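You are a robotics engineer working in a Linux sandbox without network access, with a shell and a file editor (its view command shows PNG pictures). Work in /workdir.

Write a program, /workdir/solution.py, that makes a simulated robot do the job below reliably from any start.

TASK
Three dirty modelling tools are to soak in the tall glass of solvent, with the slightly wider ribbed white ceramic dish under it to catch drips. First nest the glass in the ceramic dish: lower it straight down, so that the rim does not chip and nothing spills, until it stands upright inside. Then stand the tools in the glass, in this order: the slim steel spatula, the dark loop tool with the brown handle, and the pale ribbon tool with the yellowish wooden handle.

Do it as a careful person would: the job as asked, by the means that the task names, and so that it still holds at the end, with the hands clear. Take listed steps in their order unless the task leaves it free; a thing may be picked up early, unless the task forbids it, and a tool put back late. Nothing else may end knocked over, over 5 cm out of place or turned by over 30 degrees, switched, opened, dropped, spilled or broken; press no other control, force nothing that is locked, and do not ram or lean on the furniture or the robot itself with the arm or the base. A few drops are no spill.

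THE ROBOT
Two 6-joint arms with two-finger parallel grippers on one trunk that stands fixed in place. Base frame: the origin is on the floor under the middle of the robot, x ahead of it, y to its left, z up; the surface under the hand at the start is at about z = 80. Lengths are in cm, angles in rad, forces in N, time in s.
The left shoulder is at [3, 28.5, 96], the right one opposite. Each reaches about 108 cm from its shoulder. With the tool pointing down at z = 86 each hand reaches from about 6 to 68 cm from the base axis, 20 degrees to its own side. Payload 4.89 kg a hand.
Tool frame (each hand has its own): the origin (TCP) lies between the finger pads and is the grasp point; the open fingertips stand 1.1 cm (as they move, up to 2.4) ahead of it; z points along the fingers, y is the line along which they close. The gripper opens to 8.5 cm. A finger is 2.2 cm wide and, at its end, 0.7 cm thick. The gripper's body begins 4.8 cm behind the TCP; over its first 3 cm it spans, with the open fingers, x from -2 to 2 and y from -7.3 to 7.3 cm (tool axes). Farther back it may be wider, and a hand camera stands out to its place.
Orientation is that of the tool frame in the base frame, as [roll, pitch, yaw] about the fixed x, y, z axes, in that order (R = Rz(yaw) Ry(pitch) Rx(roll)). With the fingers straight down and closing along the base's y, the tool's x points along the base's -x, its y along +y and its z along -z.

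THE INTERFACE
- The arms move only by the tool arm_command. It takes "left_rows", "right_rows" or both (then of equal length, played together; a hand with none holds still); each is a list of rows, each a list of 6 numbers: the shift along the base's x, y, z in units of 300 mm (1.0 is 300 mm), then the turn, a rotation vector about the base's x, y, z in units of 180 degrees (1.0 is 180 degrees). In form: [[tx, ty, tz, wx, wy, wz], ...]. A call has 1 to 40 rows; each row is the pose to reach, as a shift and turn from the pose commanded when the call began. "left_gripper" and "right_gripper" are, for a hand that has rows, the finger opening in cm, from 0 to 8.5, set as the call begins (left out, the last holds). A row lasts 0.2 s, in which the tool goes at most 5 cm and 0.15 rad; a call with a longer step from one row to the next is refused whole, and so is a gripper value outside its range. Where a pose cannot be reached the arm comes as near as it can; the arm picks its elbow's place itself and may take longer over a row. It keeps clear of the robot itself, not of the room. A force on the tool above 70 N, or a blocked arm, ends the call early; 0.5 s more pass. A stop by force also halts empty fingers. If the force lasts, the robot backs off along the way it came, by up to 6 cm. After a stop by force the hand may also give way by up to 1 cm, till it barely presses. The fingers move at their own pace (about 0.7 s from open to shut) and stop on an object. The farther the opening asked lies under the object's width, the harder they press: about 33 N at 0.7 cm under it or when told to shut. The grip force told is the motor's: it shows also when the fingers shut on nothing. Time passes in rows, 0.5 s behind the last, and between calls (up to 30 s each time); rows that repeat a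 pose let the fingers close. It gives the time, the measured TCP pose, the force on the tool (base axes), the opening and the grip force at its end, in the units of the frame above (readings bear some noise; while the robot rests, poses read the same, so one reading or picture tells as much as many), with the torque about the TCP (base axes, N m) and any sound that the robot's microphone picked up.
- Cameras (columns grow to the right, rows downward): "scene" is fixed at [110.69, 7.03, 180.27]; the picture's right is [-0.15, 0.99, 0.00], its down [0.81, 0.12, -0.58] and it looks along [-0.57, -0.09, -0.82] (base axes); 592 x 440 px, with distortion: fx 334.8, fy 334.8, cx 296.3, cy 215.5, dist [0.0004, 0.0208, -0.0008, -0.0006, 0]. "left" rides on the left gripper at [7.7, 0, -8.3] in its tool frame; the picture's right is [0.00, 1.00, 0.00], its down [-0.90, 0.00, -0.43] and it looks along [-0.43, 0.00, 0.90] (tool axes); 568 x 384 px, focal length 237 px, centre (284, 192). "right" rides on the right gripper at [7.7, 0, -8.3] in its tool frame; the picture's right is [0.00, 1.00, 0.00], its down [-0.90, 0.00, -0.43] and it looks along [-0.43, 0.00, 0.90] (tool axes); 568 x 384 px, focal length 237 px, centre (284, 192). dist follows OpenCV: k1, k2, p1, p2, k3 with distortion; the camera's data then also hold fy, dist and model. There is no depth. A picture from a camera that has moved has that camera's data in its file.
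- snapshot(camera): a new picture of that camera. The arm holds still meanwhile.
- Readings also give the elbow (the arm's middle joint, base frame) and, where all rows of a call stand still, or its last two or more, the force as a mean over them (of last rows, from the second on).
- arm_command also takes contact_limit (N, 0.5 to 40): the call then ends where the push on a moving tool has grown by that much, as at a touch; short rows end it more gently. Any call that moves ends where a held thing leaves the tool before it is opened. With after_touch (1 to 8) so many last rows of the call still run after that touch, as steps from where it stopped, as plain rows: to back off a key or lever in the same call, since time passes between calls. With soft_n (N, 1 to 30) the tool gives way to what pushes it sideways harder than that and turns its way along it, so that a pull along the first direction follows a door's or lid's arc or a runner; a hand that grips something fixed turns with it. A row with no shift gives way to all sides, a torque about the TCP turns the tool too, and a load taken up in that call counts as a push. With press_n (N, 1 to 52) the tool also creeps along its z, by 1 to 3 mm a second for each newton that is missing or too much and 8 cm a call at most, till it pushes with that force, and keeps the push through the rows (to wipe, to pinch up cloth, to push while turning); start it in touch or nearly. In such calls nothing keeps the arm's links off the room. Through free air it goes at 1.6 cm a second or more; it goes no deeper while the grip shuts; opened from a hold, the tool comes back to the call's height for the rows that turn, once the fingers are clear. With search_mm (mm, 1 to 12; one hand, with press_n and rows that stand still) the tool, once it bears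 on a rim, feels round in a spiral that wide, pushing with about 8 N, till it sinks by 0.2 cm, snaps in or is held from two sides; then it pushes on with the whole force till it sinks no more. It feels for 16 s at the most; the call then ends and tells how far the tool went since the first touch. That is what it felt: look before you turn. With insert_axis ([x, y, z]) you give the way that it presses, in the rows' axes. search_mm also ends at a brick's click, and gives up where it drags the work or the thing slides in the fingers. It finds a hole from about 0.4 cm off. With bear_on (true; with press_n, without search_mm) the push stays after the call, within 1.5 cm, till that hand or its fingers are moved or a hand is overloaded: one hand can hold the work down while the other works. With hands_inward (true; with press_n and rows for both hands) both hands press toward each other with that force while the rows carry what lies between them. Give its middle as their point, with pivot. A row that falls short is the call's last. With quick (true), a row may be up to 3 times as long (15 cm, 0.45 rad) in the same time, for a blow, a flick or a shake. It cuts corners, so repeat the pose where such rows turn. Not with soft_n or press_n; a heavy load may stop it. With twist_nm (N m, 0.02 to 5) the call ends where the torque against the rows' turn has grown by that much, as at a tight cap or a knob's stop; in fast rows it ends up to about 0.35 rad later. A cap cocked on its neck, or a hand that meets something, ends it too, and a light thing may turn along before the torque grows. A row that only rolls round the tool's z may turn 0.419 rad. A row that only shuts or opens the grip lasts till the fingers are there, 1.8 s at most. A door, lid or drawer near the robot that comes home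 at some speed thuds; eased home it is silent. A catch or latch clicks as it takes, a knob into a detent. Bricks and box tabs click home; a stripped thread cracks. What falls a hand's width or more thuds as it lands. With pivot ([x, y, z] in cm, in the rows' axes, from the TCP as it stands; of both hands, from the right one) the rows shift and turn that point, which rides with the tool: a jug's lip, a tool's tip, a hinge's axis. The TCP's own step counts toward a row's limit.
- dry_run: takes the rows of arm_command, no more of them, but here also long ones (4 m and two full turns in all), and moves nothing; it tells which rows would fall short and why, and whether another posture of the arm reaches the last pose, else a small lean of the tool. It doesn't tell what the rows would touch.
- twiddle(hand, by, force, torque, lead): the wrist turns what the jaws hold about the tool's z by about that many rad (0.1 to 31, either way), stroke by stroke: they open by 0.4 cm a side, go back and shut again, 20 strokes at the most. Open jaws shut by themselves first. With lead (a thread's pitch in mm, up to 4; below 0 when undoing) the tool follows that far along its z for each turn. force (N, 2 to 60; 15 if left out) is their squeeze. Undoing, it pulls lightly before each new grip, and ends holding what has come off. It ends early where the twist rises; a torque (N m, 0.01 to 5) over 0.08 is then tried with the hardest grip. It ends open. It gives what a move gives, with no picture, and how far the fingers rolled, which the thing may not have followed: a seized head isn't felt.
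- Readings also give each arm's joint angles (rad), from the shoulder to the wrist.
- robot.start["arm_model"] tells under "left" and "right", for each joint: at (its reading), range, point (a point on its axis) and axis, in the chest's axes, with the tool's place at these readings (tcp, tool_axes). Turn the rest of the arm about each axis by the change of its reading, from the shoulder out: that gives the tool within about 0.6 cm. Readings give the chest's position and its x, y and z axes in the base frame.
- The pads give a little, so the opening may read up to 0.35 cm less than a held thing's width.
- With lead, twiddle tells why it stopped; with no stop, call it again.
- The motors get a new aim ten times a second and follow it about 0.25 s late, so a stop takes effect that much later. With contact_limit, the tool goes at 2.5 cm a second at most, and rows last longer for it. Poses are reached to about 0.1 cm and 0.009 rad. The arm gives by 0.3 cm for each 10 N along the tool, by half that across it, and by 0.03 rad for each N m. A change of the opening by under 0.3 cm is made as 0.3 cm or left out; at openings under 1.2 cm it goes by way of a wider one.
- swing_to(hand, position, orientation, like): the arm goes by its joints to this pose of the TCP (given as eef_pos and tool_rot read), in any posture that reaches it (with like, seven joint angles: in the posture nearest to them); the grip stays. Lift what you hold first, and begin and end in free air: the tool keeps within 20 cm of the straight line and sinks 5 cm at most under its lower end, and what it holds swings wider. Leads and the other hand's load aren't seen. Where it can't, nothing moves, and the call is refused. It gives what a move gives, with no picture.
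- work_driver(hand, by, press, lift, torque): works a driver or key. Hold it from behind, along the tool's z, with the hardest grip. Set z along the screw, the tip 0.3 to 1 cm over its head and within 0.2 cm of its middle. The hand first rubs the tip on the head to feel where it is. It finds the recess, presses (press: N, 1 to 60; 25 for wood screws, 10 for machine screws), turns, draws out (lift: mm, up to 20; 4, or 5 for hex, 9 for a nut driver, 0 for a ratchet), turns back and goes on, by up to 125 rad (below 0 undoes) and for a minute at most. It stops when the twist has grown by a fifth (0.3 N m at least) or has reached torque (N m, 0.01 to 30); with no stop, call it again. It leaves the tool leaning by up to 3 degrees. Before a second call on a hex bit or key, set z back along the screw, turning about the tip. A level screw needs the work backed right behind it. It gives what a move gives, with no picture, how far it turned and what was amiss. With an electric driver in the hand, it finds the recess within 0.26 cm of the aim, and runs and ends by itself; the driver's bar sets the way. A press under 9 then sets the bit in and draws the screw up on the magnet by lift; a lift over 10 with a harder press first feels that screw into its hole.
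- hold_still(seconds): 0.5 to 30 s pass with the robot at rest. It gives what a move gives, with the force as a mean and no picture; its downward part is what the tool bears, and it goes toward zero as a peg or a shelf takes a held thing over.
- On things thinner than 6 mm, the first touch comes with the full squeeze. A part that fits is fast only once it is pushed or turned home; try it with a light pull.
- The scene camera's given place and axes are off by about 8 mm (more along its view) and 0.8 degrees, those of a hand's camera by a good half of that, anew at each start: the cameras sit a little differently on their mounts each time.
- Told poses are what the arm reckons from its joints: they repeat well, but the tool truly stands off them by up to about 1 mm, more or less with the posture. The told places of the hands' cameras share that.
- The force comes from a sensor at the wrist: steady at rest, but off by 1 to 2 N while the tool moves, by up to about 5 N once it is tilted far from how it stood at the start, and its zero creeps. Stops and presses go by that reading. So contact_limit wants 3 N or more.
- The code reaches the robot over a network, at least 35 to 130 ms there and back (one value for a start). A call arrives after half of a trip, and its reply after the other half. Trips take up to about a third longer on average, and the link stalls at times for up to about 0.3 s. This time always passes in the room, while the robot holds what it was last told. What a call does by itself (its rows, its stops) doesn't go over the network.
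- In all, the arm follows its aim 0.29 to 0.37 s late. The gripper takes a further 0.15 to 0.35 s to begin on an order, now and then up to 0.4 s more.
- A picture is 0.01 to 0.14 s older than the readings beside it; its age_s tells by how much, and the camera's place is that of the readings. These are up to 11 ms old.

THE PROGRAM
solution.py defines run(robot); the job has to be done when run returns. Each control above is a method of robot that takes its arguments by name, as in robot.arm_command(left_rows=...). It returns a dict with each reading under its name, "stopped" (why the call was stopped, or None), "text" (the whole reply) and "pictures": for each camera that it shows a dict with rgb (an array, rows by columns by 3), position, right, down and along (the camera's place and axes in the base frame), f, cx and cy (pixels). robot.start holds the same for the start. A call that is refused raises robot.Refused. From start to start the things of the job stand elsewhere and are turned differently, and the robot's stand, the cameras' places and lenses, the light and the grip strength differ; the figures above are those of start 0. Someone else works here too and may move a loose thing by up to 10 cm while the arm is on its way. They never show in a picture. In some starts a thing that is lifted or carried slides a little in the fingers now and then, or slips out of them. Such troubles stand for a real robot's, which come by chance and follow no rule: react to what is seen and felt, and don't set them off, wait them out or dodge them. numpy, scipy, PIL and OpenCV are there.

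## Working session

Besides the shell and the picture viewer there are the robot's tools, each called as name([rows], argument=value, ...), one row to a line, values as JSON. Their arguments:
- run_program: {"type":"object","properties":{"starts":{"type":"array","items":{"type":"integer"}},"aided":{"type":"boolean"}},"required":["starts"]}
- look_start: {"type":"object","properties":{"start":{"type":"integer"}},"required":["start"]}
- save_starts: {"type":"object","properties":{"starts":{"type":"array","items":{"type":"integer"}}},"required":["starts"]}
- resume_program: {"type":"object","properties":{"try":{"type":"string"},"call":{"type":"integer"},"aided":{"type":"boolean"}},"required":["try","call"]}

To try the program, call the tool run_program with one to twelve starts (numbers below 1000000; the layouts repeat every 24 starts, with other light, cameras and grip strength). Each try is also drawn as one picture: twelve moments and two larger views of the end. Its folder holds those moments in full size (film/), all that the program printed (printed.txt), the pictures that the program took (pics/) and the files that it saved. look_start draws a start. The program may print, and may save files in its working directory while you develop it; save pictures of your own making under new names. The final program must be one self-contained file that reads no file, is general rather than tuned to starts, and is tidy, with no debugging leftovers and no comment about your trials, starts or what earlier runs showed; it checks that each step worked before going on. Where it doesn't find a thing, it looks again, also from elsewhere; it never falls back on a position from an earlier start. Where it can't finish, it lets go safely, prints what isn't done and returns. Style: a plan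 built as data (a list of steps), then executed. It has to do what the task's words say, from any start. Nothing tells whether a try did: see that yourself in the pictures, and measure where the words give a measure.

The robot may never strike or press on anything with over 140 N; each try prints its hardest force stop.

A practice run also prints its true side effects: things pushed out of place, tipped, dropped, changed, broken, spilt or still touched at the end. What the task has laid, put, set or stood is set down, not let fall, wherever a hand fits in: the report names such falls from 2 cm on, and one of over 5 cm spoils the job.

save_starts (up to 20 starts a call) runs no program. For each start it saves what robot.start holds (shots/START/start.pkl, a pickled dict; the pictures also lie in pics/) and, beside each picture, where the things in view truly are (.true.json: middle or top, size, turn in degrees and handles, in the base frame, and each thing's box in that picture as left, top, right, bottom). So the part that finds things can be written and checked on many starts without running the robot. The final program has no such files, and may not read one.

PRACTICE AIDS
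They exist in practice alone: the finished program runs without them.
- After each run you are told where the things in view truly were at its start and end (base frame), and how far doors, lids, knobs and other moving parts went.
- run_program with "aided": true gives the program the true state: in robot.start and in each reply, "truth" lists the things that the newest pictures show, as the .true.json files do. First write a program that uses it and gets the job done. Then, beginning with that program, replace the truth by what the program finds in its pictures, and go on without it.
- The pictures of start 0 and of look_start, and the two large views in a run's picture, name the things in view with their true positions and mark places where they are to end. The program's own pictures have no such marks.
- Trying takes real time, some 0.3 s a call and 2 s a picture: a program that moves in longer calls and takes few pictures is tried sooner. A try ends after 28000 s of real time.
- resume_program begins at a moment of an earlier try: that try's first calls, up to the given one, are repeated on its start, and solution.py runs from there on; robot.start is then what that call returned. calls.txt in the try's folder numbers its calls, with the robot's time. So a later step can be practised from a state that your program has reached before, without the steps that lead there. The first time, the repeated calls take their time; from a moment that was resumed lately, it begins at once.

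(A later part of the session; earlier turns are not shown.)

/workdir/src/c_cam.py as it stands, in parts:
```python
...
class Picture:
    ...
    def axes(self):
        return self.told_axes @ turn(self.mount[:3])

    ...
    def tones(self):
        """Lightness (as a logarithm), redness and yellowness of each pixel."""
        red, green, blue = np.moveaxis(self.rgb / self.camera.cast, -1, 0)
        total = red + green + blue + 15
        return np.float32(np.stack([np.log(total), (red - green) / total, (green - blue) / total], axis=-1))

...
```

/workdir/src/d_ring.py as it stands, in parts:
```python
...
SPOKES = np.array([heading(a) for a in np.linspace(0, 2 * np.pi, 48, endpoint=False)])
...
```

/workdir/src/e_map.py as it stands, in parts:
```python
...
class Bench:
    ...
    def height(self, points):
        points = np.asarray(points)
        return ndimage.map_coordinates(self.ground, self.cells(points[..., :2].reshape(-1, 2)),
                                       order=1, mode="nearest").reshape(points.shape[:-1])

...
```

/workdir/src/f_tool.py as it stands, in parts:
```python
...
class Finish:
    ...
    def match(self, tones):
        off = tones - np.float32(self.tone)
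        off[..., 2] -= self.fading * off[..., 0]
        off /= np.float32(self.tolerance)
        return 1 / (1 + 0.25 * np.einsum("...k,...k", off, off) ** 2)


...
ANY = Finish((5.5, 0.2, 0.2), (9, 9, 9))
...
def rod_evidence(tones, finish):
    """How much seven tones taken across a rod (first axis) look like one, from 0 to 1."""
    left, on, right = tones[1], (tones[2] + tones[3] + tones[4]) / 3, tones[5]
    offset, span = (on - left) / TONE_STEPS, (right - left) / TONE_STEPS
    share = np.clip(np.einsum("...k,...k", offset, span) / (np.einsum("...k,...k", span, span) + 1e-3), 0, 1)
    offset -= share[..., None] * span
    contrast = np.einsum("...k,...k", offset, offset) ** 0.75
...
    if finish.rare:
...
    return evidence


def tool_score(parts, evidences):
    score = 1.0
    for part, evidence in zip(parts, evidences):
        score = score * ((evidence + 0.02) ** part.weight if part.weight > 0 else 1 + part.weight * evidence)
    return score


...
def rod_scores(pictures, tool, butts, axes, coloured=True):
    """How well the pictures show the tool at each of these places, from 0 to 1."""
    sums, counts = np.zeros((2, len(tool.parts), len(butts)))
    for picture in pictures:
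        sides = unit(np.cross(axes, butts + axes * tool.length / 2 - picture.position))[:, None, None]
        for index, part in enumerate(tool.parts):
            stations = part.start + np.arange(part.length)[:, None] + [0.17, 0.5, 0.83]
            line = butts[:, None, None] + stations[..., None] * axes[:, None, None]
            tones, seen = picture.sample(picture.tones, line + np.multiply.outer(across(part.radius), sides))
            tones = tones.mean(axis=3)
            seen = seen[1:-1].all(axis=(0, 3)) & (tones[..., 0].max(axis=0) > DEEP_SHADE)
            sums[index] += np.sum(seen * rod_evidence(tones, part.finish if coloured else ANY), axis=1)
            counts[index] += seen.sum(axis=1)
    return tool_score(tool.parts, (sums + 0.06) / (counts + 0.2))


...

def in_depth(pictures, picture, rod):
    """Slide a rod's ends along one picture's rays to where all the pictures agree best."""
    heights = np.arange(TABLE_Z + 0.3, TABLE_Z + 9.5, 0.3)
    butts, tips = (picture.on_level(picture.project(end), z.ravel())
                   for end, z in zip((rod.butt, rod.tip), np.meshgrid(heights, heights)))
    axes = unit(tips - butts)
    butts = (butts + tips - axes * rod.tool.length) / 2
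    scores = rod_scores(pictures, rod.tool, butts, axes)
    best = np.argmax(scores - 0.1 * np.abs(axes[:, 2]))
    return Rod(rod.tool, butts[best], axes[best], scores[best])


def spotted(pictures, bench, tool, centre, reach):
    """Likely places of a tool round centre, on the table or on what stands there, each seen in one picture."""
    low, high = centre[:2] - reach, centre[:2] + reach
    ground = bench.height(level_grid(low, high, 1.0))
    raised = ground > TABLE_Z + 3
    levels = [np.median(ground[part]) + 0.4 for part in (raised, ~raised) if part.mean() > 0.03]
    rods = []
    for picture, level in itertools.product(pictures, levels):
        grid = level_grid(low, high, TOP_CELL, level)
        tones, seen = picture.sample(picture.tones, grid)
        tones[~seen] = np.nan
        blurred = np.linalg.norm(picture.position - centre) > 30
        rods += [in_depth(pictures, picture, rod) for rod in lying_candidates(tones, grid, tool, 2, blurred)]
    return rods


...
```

View /workdir/v/a.png

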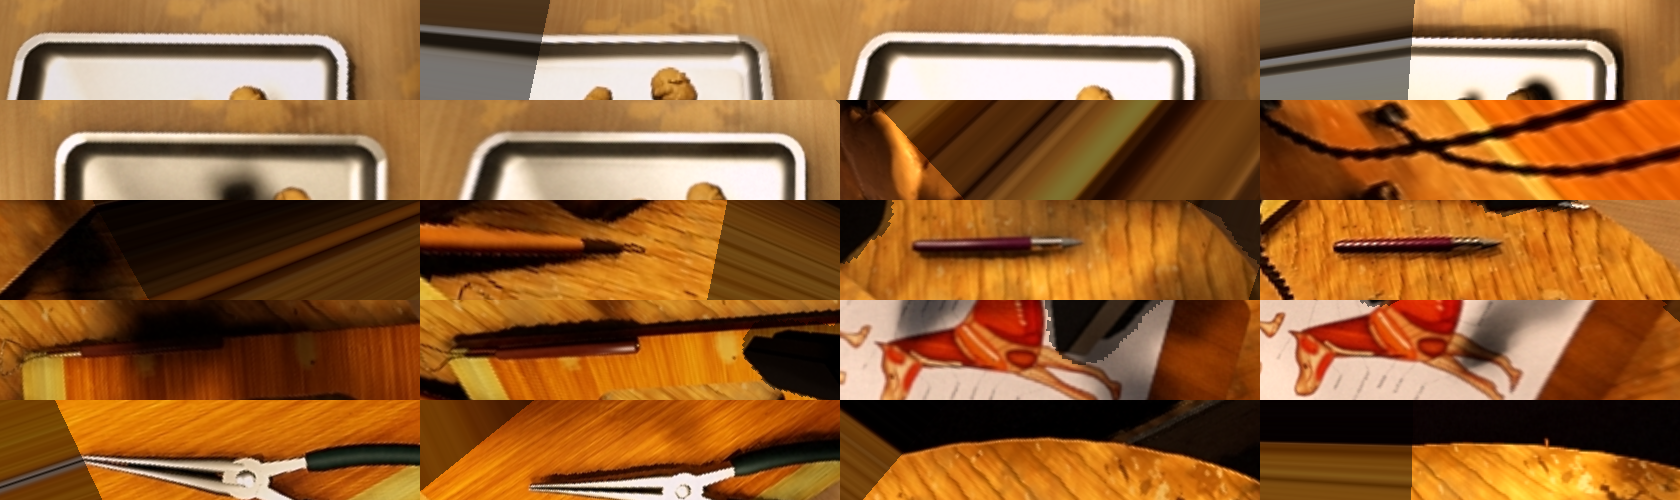

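```bash
cd /workdir && python - <<'EOF'
def sub(f,a,b):
    s=open(f).read(); assert s.count(a)==1,(f,a,s.count(a)); open(f,'w').write(s.replace(a,b))
f='src/f_tool.py'
sub(f,'''    evidence = contrast / (contrast + 2.0) * finish.match(on)
    if finish.rare:
        evidence *= 1 - np.abs(finish.match(tones[0]) - finish.match(tones[6]))
    return evidence
''','''    evidence = contrast / (contrast + 2.0)
    if not finish.rare:
        return evidence * finish.match(on)
    alike = [finish.match(tone) for tone in (tones[0], *tones[2:5], tones[6])]
    return (evidence * (alike[1] + 2 * alike[2] + alike[3]) / 4
            * (1 - np.maximum(alike[0], alike[4]) + 0.55 * np.minimum(alike[0], alike[4])))
''')
sub(f,'''            sums[index] += np.sum(seen * rod_evidence(tones, part.finish if coloured else ANY), axis=1)
            counts[index] += seen.sum(axis=1)
    return tool_score(tool.parts, (sums + 0.06) / (counts + 0.2))
''','''            weights = np.where(seen, 1.0, 0.25)
            evidence = np.where(seen, rod_evidence(tones, part.finish if coloured else ANY), 0.15)
            sums[index] += np.sum(weights * evidence, axis=1)
            counts[index] += weights.sum(axis=1)
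    return tool_score(tool.parts, sums / counts)
''')
sub(f,'def in_depth(pictures, picture, rod):','''def supported(bench, tool, butts, axes):
    """How believable it is that the tool rests there, neither sunk into the ground nor floating, from 0 to 1."""
    points = butts[:, None] + np.linspace(0, tool.length, 6)[:, None] * axes[:, None]
    ground = bench.height(points[:, :, None] + 3.0 * SPOKES[::6])
    sunk = (ground.min(axis=-1) - points[..., 2]).max(axis=-1)
    afloat = (points[..., 2] - ground.max(axis=-1)).min(axis=-1) - 0.9
    return 1 / (1 + np.maximum(0, np.maximum(sunk, afloat)) ** 2)


def in_depth(pictures, bench, picture, rod):''')
sub(f,'''    scores = rod_scores(pictures, rod.tool, butts, axes)
''','''    scores = rod_scores(pictures, rod.tool, butts, axes) * supported(bench, rod.tool, butts, axes)
''')
sub(f,'in_depth(pictures, picture, rod) for','in_depth(pictures, bench, picture, rod) for')
EOF
(python t12.py 0 > o12.txt &  python t12.py 1 > o13.txt; wait); cat o12.txt o13.txt | sort -k1,1r -k3,3
```

```text
S _start2 dark  ~(91,13) 0.80 (82,-10) 0.49 (78,-24) 0.49 (86,-18) 0.42 9s
S _start3 dark  ~(90,18) 0.77 (75,-16) 0.49 (83,-4) 0.47 (93,0) 0.41 9s
S _start5 dark  ~(91,18) 0.72 (75,-16) 0.50 (83,-4) 0.46 (93,0) 0.45 10s
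S _start9 dark  ~(91,13) 0.76 (82,-10) 0.52 (75,-22) 0.42 (95,-4) 0.39 10s
S start12 dark  *(92,9) 0.80 (77,-24) 0.51 (82,-9) 0.49 (85,-8) 0.40 10s
S start14 dark  ~(91,18) 0.75 (78,-19) 0.52 (95,0) 0.35 (80,-5) 0.35 9s
S _start2 pale  *(93,1) 0.53 (88,8) 0.41 (67,15) 0.40 (64,12) 0.38 24s
S _start3 pale  *(93,6) 0.52 (88,13) 0.38 (67,20) 0.38 (93,-26) 0.37 24s
S _start5 pale  *(93,6) 0.49 (95,-26) 0.37 (66,18) 0.36 (88,13) 0.35 24s
S _start9 pale  *(93,1) 0.51 (67,15) 0.42 (96,-30) 0.41 (88,8) 0.41 24s
S start12 pale  *(93,1) 0.56 (67,15) 0.45 (88,8) 0.42 (64,12) 0.38 22s
S start14 pale  *(93,6) 0.50 (67,20) 0.40 (96,-25) 0.39 (65,17) 0.37 22s
S _start2 steel *(59,-13) 0.65 (66,14) 0.46 (55,39) 0.34 (59,-10) 0.31 10s
S _start3 steel *(59,-8) 0.64 (66,19) 0.43 (59,-4) 0.32 (62,52) 0.29 10s
S _start5 steel *(59,-8) 0.71 (66,19) 0.42 (62,51) 0.30 (62,16) 0.29 9s
S _start9 steel *(59,-13) 0.56 (66,14) 0.42 (55,39) 0.33 (62,11) 0.29 9s
S start12 steel *(59,-13) 0.61 (66,14) 0.48 (55,39) 0.33 (59,-10) 0.33 9s
S start14 steel *(59,-7) 0.61 (66,19) 0.45 (62,16) 0.29 (59,-10) 0.27 9s
R [(array([ 52.41, -11.57,  80.3 ]), array([52.41,  4.43, 80.3 ]), np.float64(0.46)), (array([52.42, -8.03, 80.3 ]), array([52.42,  7.97, 80.3 ]), np.float64(0.29)), (array([ 52.45, -14.87,  80.33]), array([52.25,  1.12, 80.57]), np.float64(0.24)), (array([ 52.43, -11.53,  79.78]), array([52.43,  4.45, 80.55]), 0.48)] 12.229444742202759
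C _start2 dark  (91,11) 0.45 *(92,10) 0.63 (90,-17) 0.37 (87,-17) 0.37 21s
C _start3 dark  *(92,14) 0.41 (90,-12) 0.42 (93,-12) 0.41 (88,-13) 0.33 21s
C _start5 dark  (90,-12) 0.37 (90,-12) 0.36 (90,-12) 0.40 ~(91,17) 0.45 22s
C _start9 dark  (87,-16) 0.33 ~(91,12) 0.42 *(92,10) 0.64 (87,-17) 0.35 22s
C start12 dark  *(92,9) 0.44 (91,-17) 0.40 *(92,10) 0.63 (91,-17) 0.40 21s
C start14 dark  (67,-1) 0.30 (71,-5) 0.32 (81,-22) 0.34 ~(91,17) 0.44 24s
C _start2 pale  *(93,1) 0.61 (63,10) 0.46 (111,6) 0.44 (110,6) 0.33 33s
C _start3 pale  *(93,6) 0.66 (63,15) 0.38 (104,21) 0.47 (89,-27) 0.38 35s
C _start5 pale  *(93,6) 0.64 (107,17) 0.43 (63,15) 0.40 (87,-29) 0.42 36s
C _start9 pale  *(93,1) 0.62 (110,9) 0.45 (63,10) 0.48 (111,6) 0.36 36s
C start12 pale  *(93,0) 0.61 (63,10) 0.50 (63,10) 0.48 *(93,1) 0.53 34s
C start14 pale  *(93,6) 0.65 (63,15) 0.43 (104,21) 0.46 (88,-28) 0.43 35s
C _start2 steel (54,40) 0.29 (62,47) 0.23 *(59,-13) 0.72 (56,40) 0.49 16s
C _start3 steel (63,51) 0.30 (53,45) 0.37 (56,45) 0.49 *(59,-8) 0.73 16s
C _start5 steel (46,52) 0.31 *(59,-8) 0.80 (54,45) 0.40 (56,45) 0.47 17s
C _start9 steel (55,40) 0.30 (56,40) 0.43 (55,40) 0.44 (46,47) 0.32 15s
C start12 steel (56,40) 0.42 (54,40) 0.35 (62,48) 0.23 (56,40) 0.45 15s
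C start14 steel (54,45) 0.41 (47,51) 0.31 (56,45) 0.49 *(59,-8) 0.75 15s
```

```bash
cd /workdir && wc -l src/*.py && cat src/a_head.py src/b_arm.py src/c_cam.py
```

```text
   74 src/a_head.py
  192 src/b_arm.py
  133 src/c_cam.py
   81 src/d_ring.py
  117 src/e_map.py
  288 src/f_tool.py
  324 src/g_plan.py
  443 src/h_job.py
 1652 total
"""Nest the tall glass in the ribbed dish, then stand three modelling tools in the glass.

Lengths are in cm, angles in rad, all in the robot's base frame unless said otherwise.
"""
import functools
import itertools
from dataclasses import dataclass, replace

import cv2
import numpy as np
from scipy import ndimage, optimize
from scipy.spatial.transform import Rotation, Slerp

HANDS = ("left", "right")
UP = np.array([0.0, 0.0, 1.0])
TABLE_Z = 80.0


class Failed(Exception):
    """An attempt did not work out; the message says how."""


# ---------------------------------------------------------------- geometry

def unit(v):
    v = np.asarray(v, float)
    return v / np.linalg.norm(v, axis=-1, keepdims=True)


def turn(rotvec):
    return Rotation.from_rotvec(rotvec).as_matrix()


def rotvec(R):
    return Rotation.from_matrix(R).as_rotvec()


def heading(azimuth):
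    return np.array([np.cos(azimuth), np.sin(azimuth), 0.0])


def leaning(azimuth, lean=0.0):
    """Hand orientation with the camera toward azimuth and the fingers leaning that way too."""
    z = heading(azimuth) * np.sin(lean) - UP * np.cos(lean)
    x = heading(azimuth) * np.cos(lean) + UP * np.sin(lean)
    return np.column_stack([x, np.cross(z, x), z])


def aimed(z, toward):
    """Orientations with the third axis along z and the first as near as can be to toward."""
    z = unit(z)
    x = unit(toward - z * np.sum(toward * z, axis=-1, keepdims=True))
    return np.stack([x, np.cross(z, x), np.broadcast_to(z, x.shape)], axis=-1)


def other(hand):
    return HANDS[1 - HANDS.index(hand)]


def level_grid(low, high, cell, z=0.0):
    x, y = np.meshgrid(np.arange(low[0], high[0], cell), np.arange(low[1], high[1], cell), indexing="ij")
    return np.stack([x, y, np.full_like(x, z)], axis=-1)


def climb(score, start, steps, rounds=4):
    """Coarse-to-fine search for the best of a score that takes a batch of vectors."""
    best = np.array(start, float)
    offsets = np.array(list(itertools.product(*[(0, -1, 1, -2, 2) if s else (0,) for s in steps]))) * steps
    for _ in range(rounds):
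        best = best + offsets[np.argmax(score(best + offsets))]
        offsets = offsets / 2
    return best


# ---------------------------------------------------------------- the robot's body

TIP_Z = 2.4          # how far the nearly shut fingertips stand ahead of the TCP
PAD_HALF = 1.1       # half a finger's width
FULL_OPEN = 8.5


def chain(a, b, radius, count):
    """Balls (x, y, z, radius) in a row from a to b."""
    return np.column_stack([np.linspace(a, b, count), np.full(count, radius)])


def fingertip_z(opening):
    return TIP_Z - 1.3 * (opening / FULL_OPEN) ** 2.6


def finger_balls(opening):
    """The two fingers' last links as balls in the tool frame."""
    tip = fingertip_z(opening)
    return np.vstack([chain([x, side * (opening / 2 + 0.6), tip - 0.6],
                            [x, side * (opening / 2 + 0.6), tip - 3.6], 0.65, 4)
                      for side in (-1, 1) for x in (-0.5, 0.5)])


def gripper_balls(opening):
    """Knuckles, body, camera and cable box as balls in the tool frame."""
    tip = fingertip_z(opening)
    parts = [chain([0, 0, -7], [0, 0, -9], 2.6, 2), chain([0, 0, -12], [0, 0, -21], 4.0, 5),
             chain([4.5, 0, -12], [8.1, 0, -9.9], 1.9, 3),
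             chain([-4.2, -0.7, -9.6], [-4.2, 0.7, -9.6], 1.5, 2),
             chain([-4.2, -0.7, -11.2], [-4.2, 0.7, -11.2], 1.5, 2)]
    for side in (-1, 1):
        root = [0, side * (opening / 2 + 1.0), tip - 4.9]
        knee = [0, side * (opening / 2 + 2.4), tip - 5.0]
        elbow = [0, side * (5.5 + 0.11 * opening), -6.6 - 0.25 * opening]
        parts += [chain(knee, elbow, 1.3, 4), chain(root, [0, side * 1.5, -7.5], 1.6, 3),
                  chain(elbow, [0, side * 3.0, -8.8], 1.5, 2)]
    return np.vstack(parts)


def hand_balls(opening, margin=0.0):
    return padded(np.vstack([finger_balls(opening), gripper_balls(opening)]), margin)


def padded(balls, margin):
    return balls + [0, 0, 0, margin]


class Arm:
    """Kinematics of one arm, kept to the elbow-up posture and away from singular ones."""

    JOINTS = [0, 1, 3, 4, 5, 6]

    def __init__(self, start, hand):
        model = start["arm_model"][hand]
        chest, axes = np.array(start["chest position"]), np.array(start["chest axes"])
        self.rest = np.array(model["at"])[self.JOINTS]
        self.points = np.array(model["point"])[self.JOINTS] @ axes + chest
        self.axes = unit(np.array(model["axis"])[self.JOINTS] @ axes)
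        self.tcp = np.array(model["tcp"]) @ axes + chest
        self.tool = Rotation.from_matrix((np.array(model["tool_axes"]) @ axes).T).as_matrix()
        self.low, self.high = (np.array(model["range"])[self.JOINTS] + [0.06, -0.06]).T
        self.low[[2, 4]], self.high[4] = (0.3, 0.35), np.pi - 0.35
        self.cross = [np.cross(np.eye(3), axis) for axis in self.axes]
        _, shoulder, elbow, wrist1, wrist2, flange = self.points
        inward = unit(wrist2 - wrist1)
        wrist3 = flange - 10.0 * self.tool[:, 2]
        self.links = {
            1: chain(shoulder + inward, elbow + 14.0 * inward, 7.0, 7),
            2: np.vstack([chain(elbow, wrist1, 5.0, 8), chain(elbow, elbow + 13.0 * inward, 6.5, 3)]),
            3: chain(wrist1 - 1.5 * inward, wrist2, 5.2, 4),
            4: np.vstack([chain(wrist2 - 0.15 * (wrist3 - wrist2), wrist3, 5.2, 3),
                          chain(wrist3 - 1.5 * self.tool[:, 2], flange - 4.0 * self.tool[:, 2], 4.8, 3)])}

    def frames(self, q):
        """Each link's turn and shift from its rest place, for joint angles q (n by 6)."""
        R, t, frames = np.eye(3)[None], np.zeros((1, 3)), []
        for angle, K, point in zip((np.atleast_2d(q) - self.rest).T, self.cross, self.points):
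            joint = np.eye(3) + np.sin(angle)[:, None, None] * K + (1 - np.cos(angle))[:, None, None] * (K @ K)
            t = t + (R @ (point - joint @ point)[..., None])[..., 0]
            R = R @ joint
            frames.append((R, t))
        return frames

    def poses(self, q):
        R, t = self.frames(q)[-1]
        return R @ self.tcp + t, R @ self.tool

    def balls(self, q, on_hand):
        """Centres (n by m by 3) and radii of the links' balls, then of those that ride on the hand."""
        frames = self.frames(q)
        riding = np.column_stack([on_hand[:, :3] @ self.tool.T + self.tcp, on_hand[:, 3]])
        parts = [*self.links.items(), (5, riding)]
        centres = [b[:, :3] @ frames[i][0].transpose(0, 2, 1) + frames[i][1][:, None] for i, b in parts]
        return np.concatenate(centres, axis=1), np.concatenate([b[:, 3] for _, b in parts])

    def solve(self, p, R, seed=None):
        """Joint angles for a batch of hand poses, and which of them are within reach."""
        p, R = np.atleast_2d(p), np.reshape(R, (-1, 3, 3))
        q = np.tile(self.rest if seed is None else seed, (len(p), 1))
        for _ in range(40):
            frames = self.frames(q)
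            at = frames[-1][0] @ self.tcp + frames[-1][1]
            error = np.hstack([p - at, 30 * rotvec(R @ (frames[-1][0] @ self.tool).transpose(0, 2, 1))])
            miss = np.linalg.norm(error, axis=1)
            if miss.max() < 0.01:
                break
            J = np.stack([np.hstack([np.cross(F @ axis, at - F @ point - t), 30 * F @ axis])
                          for (F, t), axis, point in zip(frames, self.axes, self.points)], axis=2)
            step = np.linalg.solve(J.transpose(0, 2, 1) @ J + np.eye(6), J.transpose(0, 2, 1) @ error[..., None])[..., 0]
            q += step * (0.35 / np.maximum(0.35, np.abs(step).max(axis=1, keepdims=True)))
            q[:, :5] = np.clip(q[:, :5], self.low[:5], self.high[:5])
        q[:, 5] = (q[:, 5] + np.pi) % (2 * np.pi) - np.pi
        return q, (miss < 0.05) & (q[:, 5] > self.low[5]) & (q[:, 5] < self.high[5])


def straight(a, b, spacing=0.5):
    """Hand poses along the straight way from pose a to pose b."""
    w = rotvec(b[1] @ a[1].T)
    count = 2 + int(max(np.linalg.norm(b[0] - a[0]), 30 * np.linalg.norm(w)) / spacing)
    share = np.linspace(0, 1, count)[:, None]
    return a[0] + share * (b[0] - a[0]), turn(share * w) @ a[1]


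def joint_line(corners, spacing=0.02):
    return np.vstack([np.linspace(a, b, 2 + int(np.abs(b - a).max() / spacing))
                      for a, b in zip(corners, corners[1:])])


class Body:
    """Moves the real arms and keeps their newest readings."""

    def __init__(self, robot):
        self.robot = robot
        self.now = robot.start
        self.arms = {hand: Arm(robot.start, hand) for hand in HANDS}

    def pose(self, hand):
        return (np.array(self.now[f"{hand}_eef_pos"]),
                Rotation.from_euler("xyz", self.now[f"{hand}_tool_rot"]).as_matrix())

    def joints(self, hand):
        return np.array(self.now[f"{hand}_joint angles"])[Arm.JOINTS]

    def opening(self, hand):
        return self.now[f"{hand}_grip_width"]

    def command(self, hand, rows, **options):
        try:
            self.now = self.robot.arm_command(**{f"{hand}_rows": np.asarray(rows).tolist()}, **options)
        except self.robot.Refused as refusal:
            raise Failed(f"the {hand} arm refused a move: {refusal}") from None
        return self.now["stopped"]

    def follow(self, hand, path, step=4.0, ease=True, **options):
        """Play dense hand poses at up to step cm a row; tell why the arm stopped early, if it did."""
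        p, R = path
        turns = np.linalg.norm(rotvec(R[1:] @ R[:-1].transpose(0, 2, 1)), axis=1)
        cost = np.r_[0, np.cumsum(np.maximum(np.linalg.norm(np.diff(p, axis=0), axis=1), 33 * turns) + 1e-9)]
        rows = max(1, int(np.ceil(cost[-1] / step)))
        paces = np.ones(rows)
        if ease:
            paces = np.r_[0.3, 0.7, paces[2:], 0.7, 0.3]
        marks = np.cumsum(paces) / paces.sum() * cost[-1]
        spots = np.column_stack([np.interp(marks, cost, p[:, k]) for k in range(3)])
        attitudes = Slerp(cost, Rotation.from_matrix(R))(np.minimum(marks, cost[-1])).as_matrix()
        while len(spots):
            p0, R0 = self.pose(hand)
            turned = rotvec(attitudes[:40] @ R0.T)
            count = max(1, int(np.sum(np.cumsum(np.linalg.norm(turned, axis=1) > 2.8) == 0)))
            stopped = self.command(hand, np.hstack([(spots[:count] - p0) / 30, turned[:count] / np.pi]), **options)
            if stopped:
                return stopped
            p1, R1 = self.pose(hand)
            if np.linalg.norm(p1 - spots[count - 1]) + 15 * np.linalg.norm(rotvec(R1 @ attitudes[count - 1].T)) > 1.5:
                return "the arm fell short of its aim"
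            spots, attitudes = spots[count:], attitudes[count:]
        return None

    def move(self, hand, p, R=None, step=4.0, **options):
        here = self.pose(hand)
        return self.follow(hand, straight(here, (np.asarray(p, float), here[1] if R is None else R)), step, **options)

    def feel(self, hand, p, R=None, step=0.2, force=3.5):
        """Creep toward a pose; tell whether something was touched on the way."""
        return self.move(hand, p, R, step, ease=False, contact_limit=force) is not None

    def grip(self, hand, opening):
        self.command(hand, np.zeros((7, 6)), **{f"{hand}_gripper": float(opening)})
        return self.opening(hand)


# ---------------------------------------------------------------- the hand cameras

CAMERA_AT = np.array([7.7, 0.0, -8.3])       # in the tool frame
CAMERA_AXES = unit([[0, 1, 0], [-0.9026, 0, -0.4305], [-0.4305, 0, 0.9026]]).T
BENCH_COLOUR = np.array([150.0, 105.0, 55.0])


class Camera:
    """What the survey learns of a hand's camera: how it sits (turn, then shift) and its colour cast."""

    def __init__(self):
        self.mount = np.zeros(6)
        self.cast = np.ones(3)


class Picture:
    """A hand camera's picture, with a mask (free) of where the robot is not in the way."""

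    def __init__(self, camera, data, robot_balls):
        self.camera, self.mount = camera, camera.mount
        self.rgb = np.asarray(data["rgb"])[..., :3].astype(np.float32)
        self.told_axes = np.column_stack([data["right"], data["down"], data["along"]])
        self.told_position = np.array(data["position"], float)
        self.f, self.centre = data["f"], np.array([data["cx"], data["cy"]]) - 0.5
        self.grey = self.rgb @ np.float32([0.3, 0.5, 0.2])
        self.robot_balls = robot_balls
        self.free = self.clear_of(robot_balls, 0.3 if self.mount.any() else 0.9)

    @property
    def axes(self):
        return self.told_axes @ turn(self.mount[:3])

    @property
    def position(self):
        return self.told_position + self.told_axes @ self.mount[3:]

    def tones(self):
        """Lightness (as a logarithm), redness and yellowness of each pixel."""
        red, green, blue = np.moveaxis(self.rgb / self.camera.cast, -1, 0)
        total = red + green + blue + 15
        return np.float32(np.stack([np.log(total), (red - green) / total, (green - blue) / total], axis=-1))

    def rays(self, pixels):
        local = (np.asarray(pixels, float) - self.centre) / self.f
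        return unit(np.concatenate([local, np.ones_like(local[..., :1])], axis=-1)) @ self.axes.T

    def project(self, points):
        local = (points - self.position) @ self.axes
        return self.centre + self.f * local[..., :2] / np.maximum(local[..., 2:], 1e-3)

    def on_level(self, pixels, z):
        """Where the pixels' rays meet the height z."""
        rays = self.rays(pixels)
        reach = (z - self.position[2]) / np.minimum(rays[..., 2], -1e-3)
        return self.position + rays * reach[..., None]

    def clear_of(self, balls, margin):
        """A mask of the pixels that show none of these balls."""
        height, width = self.grey.shape
        rays = self.rays(np.stack(np.meshgrid(np.arange(0.5, width, 2), np.arange(0.5, height, 2)), axis=-1))
        offsets, radii = balls[:, :3] - self.position, balls[:, 3] + margin
        gaps = np.linalg.norm(offsets, axis=1)
        ahead = offsets @ self.axes[:, 2] > radii
        hit = rays.astype(np.float32) @ offsets[ahead].T.astype(np.float32) > np.sqrt(gaps[ahead] ** 2 - radii[ahead] ** 2)
        return cv2.resize((~hit.any(axis=-1)).astype(np.uint8), (width, height), interpolation=cv2.INTER_NEAREST)

    def sample(self, image, points):
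        """The image's values at these places in the room, and where the picture does show them."""
        pixels = self.project(points).reshape(-1, 2)
        rows = np.resize(pixels, (len(pixels) // 1024 + 1, 1024, 2)).astype(np.float32)
        values = cv2.remap(image, rows, None, cv2.INTER_LINEAR, borderMode=cv2.BORDER_REPLICATE)
        seen = cv2.remap(self.free, rows, None, cv2.INTER_NEAREST)
        shape = points.shape[:-1]
        return (values.reshape(-1, *image.shape[2:])[:len(pixels)].reshape(shape + image.shape[2:]),
                seen.ravel()[:len(pixels)].reshape(shape) > 0)


def crossing(a, pixels_a, b, pixels_b):
    """Where the rays of two pictures pass each other, and by how many pixels they miss."""
    u, v, base = a.rays(pixels_a), b.rays(pixels_b), b.position - a.position
    normal = np.cross(u, v)
    square = np.sum(normal ** 2, axis=1) + 1e-9
    s, t = (np.sum(np.cross(base, ray) * normal, axis=1) / square for ray in (v, u))
    points = (a.position + s[:, None] * u + b.position + t[:, None] * v) / 2
    return points, a.f * (normal @ base) / np.sqrt(square) / np.maximum((s + t) / 2, 1.0)


def calibrate(pictures, cameras):
    """Refine both cameras' mounts so that rays to the same marks meet, and the table is flat."""
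    sift = cv2.SIFT_create(1500, contrastThreshold=0.012, enable_precise_upscale=True)
    marks = [sift.detectAndCompute(np.uint8(255 * (p.grey / 255) ** 0.7), cv2.erode(p.free, np.ones((9, 9))))
             for p in pictures]
    pairs = []
    for (a, (keys_a, traits_a)), (b, (keys_b, traits_b)) in itertools.combinations(zip(pictures, marks), 2):
        if not 6 < np.linalg.norm(a.position - b.position) < 50 or min(len(keys_a), len(keys_b)) < 20:
            continue
        matches = [m for m, n in cv2.BFMatcher().knnMatch(traits_a, traits_b, k=2) if m.distance < 0.75 * n.distance]
        if len(matches) < 15:
            continue
        in_a = np.array([keys_a[m.queryIdx].pt for m in matches])
        in_b = np.array([keys_b[m.trainIdx].pt for m in matches])
        points, miss = crossing(a, in_a, b, in_b)
        good = (np.abs(miss) < 9) & (points[:, 2] > TABLE_Z - 4) & (points[:, 2] < TABLE_Z + 32)
        pairs.append((a, in_a[good], b, in_b[good]))
    if sum(len(pair[1]) for pair in pairs) < 200:
        raise Failed("the survey pictures share too few marks to calibrate the cameras")

    def errors(x, on_table):
        for camera, values in zip(cameras, x.reshape(2, 6)):
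            camera.mount[:] = values * np.repeat([0.01, 0.5], 3)
        points, miss = (np.concatenate(part) for part in zip(*(crossing(*pair) for pair in pairs)))
        return np.r_[miss, 1.5 * (points[on_table, 2] - TABLE_Z), 0.5 * x], points

    x, on_table = np.zeros(12), []
    for tolerance in (2.0, 0.6, 0.4):
        x = optimize.least_squares(lambda v: errors(v, on_table)[0], x, loss="cauchy", f_scale=tolerance,
                                   max_nfev=15).x
        on_table = np.abs(errors(x, on_table)[1][:, 2] - TABLE_Z) < 0.7
    for picture in pictures:
        picture.free = picture.clear_of(picture.robot_balls, 0.3)


def balance_colours(pictures, cameras):
    """Take each camera's colour cast from how it shows the bare table in front of the robot."""
    table = level_grid((25, -40), (50, 40), 1.0, TABLE_Z)
    for camera in cameras:
        samples = [p.sample(p.rgb, table) for p in pictures if p.camera is camera]
        colours = np.vstack([values[seen] for values, seen in samples])
        cast = np.median(colours / (colours.sum(axis=1, keepdims=True) + 1), axis=0) / BENCH_COLOUR
        camera.cast = cast / cast.mean()
```

```bash
cd /workdir && cat src/d_ring.py src/e_map.py
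```

```text
# ---------------------------------------------------------------- finding the glass and the dish

@dataclass(frozen=True)
class Vessel:
    """A round vessel, known by its rim: a dark (-1) or bright (+1) line in one colour channel."""
    name: str
    height: float
    radius: float
    rim_radius: float
    rim_flank: float
    channel: int
    polarity: int
    backdrop: float       # the rim shows only against ground that is lighter (or darker) than this
    floor: float


GLASS = Vessel("glass", 14.9, 3.2, 3.11, 0.32, 0, -1, 35, 1.3)
DISH = Vessel("dish", 4.6, 4.5, 4.28, 0.45, 2, 1, 240, 0.8)
GLASS_BORE = 2.85
RIM_SEEN = 0.5
SPOKES = np.array([heading(a) for a in np.linspace(0, 2 * np.pi, 48, endpoint=False)])


def rim_strength(inside, on, outside):
    return np.tanh(np.clip(on - np.maximum(inside, outside), -0.05, None) / 0.2)


def rim_image(picture, vessel):
    return vessel.polarity * np.log(picture.rgb[..., vessel.channel] + 15)


def rim_score(picture, vessel, centres):
    """How well the picture shows a rim round each centre (0 to 1), and how much of it is in view."""
    points = np.asarray(centres)[..., None, :] + vessel.rim_radius * SPOKES
    flanks = vessel.rim_flank * unit(np.cross(np.cross(UP, SPOKES), points - picture.position))
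    values, seen = picture.sample(rim_image(picture, vessel), np.array([points - flanks, points, points + flanks]))
    seen = seen.all(axis=0) & (np.maximum(values[0], values[2]) < vessel.polarity * np.log(vessel.backdrop + 15))
    strength = rim_strength(*values) * seen
    return strength.sum(axis=-1) / np.maximum(seen.sum(axis=-1), len(SPOKES) / 2), seen.mean(axis=-1)


def rim_map(picture, vessel, grid, cell):
    """rim_score for a whole level grid at once."""
    values, seen = picture.sample(rim_image(picture, vessel), grid)
    values[~seen] = np.nan
    total, count = np.zeros((2, *values.shape), np.float32)
    for spoke in SPOKES[::2]:
        strength = rim_strength(*(
            cv2.warpAffine(values, np.float32([[1, 0, -r * spoke[1] / cell], [0, 1, -r * spoke[0] / cell]]),
                           values.shape[::-1], borderValue=np.nan)
            for r in vessel.rim_radius + vessel.rim_flank * np.array([-1, 0, 1])))
        total += np.nan_to_num(strength)
        count += np.isfinite(strength)
    return total / np.maximum(count, 20)


def fit_rim(pictures, vessel, near, free_height=False):
    """The rim's centre that suits these pictures best, and its score."""
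    def score(centres):
        marks = np.array([rim_score(p, vessel, centres) for p in pictures])
        return (marks[:, 0] * marks[:, 1]).sum(axis=0) / np.maximum(marks[:, 1].sum(axis=0), 0.5)

    centre = climb(score, near, (0.15, 0.15, 0.25 * free_height))
    return centre, float(score(centre))


def find_rim(pictures, vessel, z, near=(38.0, -8.0), reach=(26.0, 52.0)):
    """The centre of the vessel's rim at height z, or None if these pictures do not show it."""
    cell, margin = 0.15, np.add(reach, vessel.radius + 1)
    grid = level_grid(near[:2] - margin, near[:2] + margin, cell, z)
    maps = np.array([rim_map(p, vessel, grid, cell) for p in pictures])
    ranked = np.sort([cv2.dilate(m, np.ones((3, 3))) for m in maps], axis=0)
    votes = cv2.GaussianBlur(ranked[-3:].mean(axis=0), (0, 0), 1.0)
    peak = np.unravel_index(np.argmax(votes), votes.shape)
    showing = [p for p, m in zip(pictures, maps) if cv2.dilate(m, np.ones((5, 5)))[peak] > 0.7 * RIM_SEEN]
    if not showing:
        return None
    centre, score = fit_rim(showing, vessel, grid[peak])
    return centre if score > RIM_SEEN else None


# ---------------------------------------------------------------- the shape of the bench

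SWEEP = np.arange(TABLE_Z - 1.5, TABLE_Z + 34, 0.5)


def sweep(picture, partners):
    """Surface points for every other pixel (NaN where unsure), from the height at which pictures agree."""
    def texture(p):
        image = np.log(cv2.GaussianBlur(p.grey, (0, 0), 0.9) + 10)
        return np.where(p.free > 0, image, np.nan).astype(np.float32)

    def mean(image):
        return cv2.sepFilter2D(image, -1, window, window)

    def lens(p):
        return np.array([[p.f, 0, p.centre[0]], [0, p.f, p.centre[1]], [0, 0, 1]]) @ p.axes.T

    window = np.float32([1, 2, 3, 3, 3, 2, 1]) / 15
    own = texture(picture)[::2, ::2]
    own_mean = mean(own)
    own_spread = mean(own * own) - own_mean ** 2
    to_rays = np.linalg.inv(lens(picture)) @ np.diag([2, 2, 1])
    agreement = np.empty((len(partners), len(SWEEP), *own.shape), np.float32)
    for row, partner in zip(agreement, partners):
        image = texture(partner)
        for level, z in enumerate(SWEEP):
            plane = np.eye(3) + np.outer(picture.position - partner.position, UP) / (z - picture.position[2])
            warped = cv2.warpPerspective(image, lens(partner) @ plane @ to_rays, own.shape[::-1],
                                         flags=cv2.INTER_LINEAR | cv2.WARP_INVERSE_MAP, borderValue=np.nan)
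            centre = mean(warped)
            spread = mean(warped * warped) - centre ** 2
            row[level] = (mean(warped * own) - centre * own_mean) / np.sqrt((spread + 5e-5) * (own_spread + 5e-5))
    score = np.sort(np.nan_to_num(agreement), axis=0)[-2:].mean(axis=0)
    best = np.clip(score.argmax(axis=0), 1, len(SWEEP) - 2)
    below, peak, above = (np.take_along_axis(score, best[None] + k, 0)[0] for k in (-1, 0, 1))
    z = SWEEP[best] + 0.25 * np.clip((above - below) / np.maximum(2 * peak - above - below, 1e-4), -1, 1)
    rival = np.where(np.abs(SWEEP[:, None, None] - z) > 2.5, score, -1).max(axis=0)
    pixels = 2.0 * np.stack(np.meshgrid(np.arange(own.shape[1]), np.arange(own.shape[0])), axis=-1)
    points = picture.on_level(pixels, z)
    points[(peak < 0.6) | (1 - peak > 0.7 * (1 - rival)) | (picture.rays(pixels)[..., 2] > -0.45)] = np.nan
    return points


def surface_points(pictures):
    """The points on which the sweeps of several pictures agree."""
    def partners(p):
        rest = [o for o in pictures if np.linalg.norm(o.position - p.position) > 4]
        return sorted(rest, key=lambda o: np.linalg.norm(o.position - p.position))[:4]

    sweeps = [sweep(p, partners(p)) for p in pictures]
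    cloud = []
    for picture, points in zip(pictures, sweeps):
        points = points[np.isfinite(points[..., 2])]
        votes = np.zeros(len(points))
        for witness, theirs in zip(pictures, sweeps):
            column, row = np.round(np.clip(witness.project(points) / 2, -1, 999)).astype(int).T
            inside = (column >= 0) & (row >= 0) & (column < theirs.shape[1]) & (row < theirs.shape[0])
            behind = np.full(len(points), np.nan)
            behind[inside] = points[inside, 2] - theirs[row[inside], column[inside], 2]
            votes += (np.abs(behind) < 0.7) - 0.5 * (behind > 2.5)
        cloud.append(points[votes >= 2])
    return np.vstack(cloud)




class Bench:
    """What things can lie on (a height map) and how far each place is from anything solid."""

    LOW, HIGH, CELL = np.array([12.0, -75.0, 78.0]), np.array([120.0, 80.0, 122.0]), 0.5

    def __init__(self, cloud, vessels):
        for centre in vessels:
            cloud = cloud[np.linalg.norm(cloud[:, :2] - centre[:2], axis=1) > DISH.radius + 2.5]
        shape = tuple(np.int32((self.HIGH - self.LOW) / self.CELL))
        counts = np.histogramdd(cloud, shape, list(zip(self.LOW, self.HIGH)))[0].astype(np.float32)
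        heights = self.LOW[2] + self.CELL * (np.arange(shape[2]) + 0.5)
        self.ground, seen = self.lowest_layer(counts, heights)
        self.extent = ndimage.binary_fill_holes(cv2.morphologyEx(np.uint8(seen), cv2.MORPH_CLOSE, np.ones((25, 25))))
        above = heights - self.ground[..., None]
        raised = counts * (above > 1.8)
        clumps, _ = ndimage.label(ndimage.uniform_filter(raised, 3) * 27 > 2.5, np.ones((3, 3, 3)))
        tall = (np.bincount(clumps.ravel(), raised.ravel()) > 250)[clumps] & (clumps > 0) & (raised > 0)
        hanging = ndimage.maximum_filter1d(tall, 4, axis=2, origin=-2)
        self.free = ndimage.distance_transform_edt(~hanging & (above > 0), self.CELL).astype(np.float32)

    @staticmethod
    def lowest_layer(counts, heights):
        """The median height of the low points round each cell; gaps take after their neighbours."""
        low = np.cumsum(ndimage.uniform_filter(counts[..., heights < TABLE_Z + 10], (3, 3, 1)), axis=2)
        median = heights[0] + Bench.CELL * (np.clip(
            (low[..., -1:] / 2 - low[..., :-1]) / (np.diff(low, axis=2) + 1e-6), 0, 1).sum(axis=2) + 0.5)
        seen = ndimage.binary_opening(low[..., -1] > 0.8, np.ones((3, 3)))
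        nearest = ndimage.distance_transform_edt(~seen, return_distances=False, return_indices=True)
        ground = ndimage.median_filter(median[tuple(nearest)], 7)
        return np.where(ground < TABLE_Z + 0.6, TABLE_Z, ground), seen

    def cells(self, points):
        return np.moveaxis((points - self.LOW[:points.shape[-1]]) / self.CELL - 0.5, -1, 0)

    def height(self, points):
        points = np.asarray(points)
        return ndimage.map_coordinates(self.ground, self.cells(points[..., :2].reshape(-1, 2)),
                                       order=1, mode="nearest").reshape(points.shape[:-1])

    def covers(self, points):
        return ndimage.map_coordinates(self.extent, self.cells(points[..., :2]), order=0)

    def distance(self, points):
        inside = np.clip(points, self.LOW, self.HIGH)
        return np.hypot(ndimage.map_coordinates(self.free, self.cells(inside), order=1, mode="nearest") - self.CELL / 2,
                        points[..., 2] - inside[..., 2])

    def in_sight(self, eye, points):
        """Whether nothing solid stands between the eye and each point."""
        toward = unit(eye - points)
        return np.all([self.distance(points + toward * reach) > 0.6 for reach in np.arange(3.0, 30.0, 2.0)], axis=0)
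```

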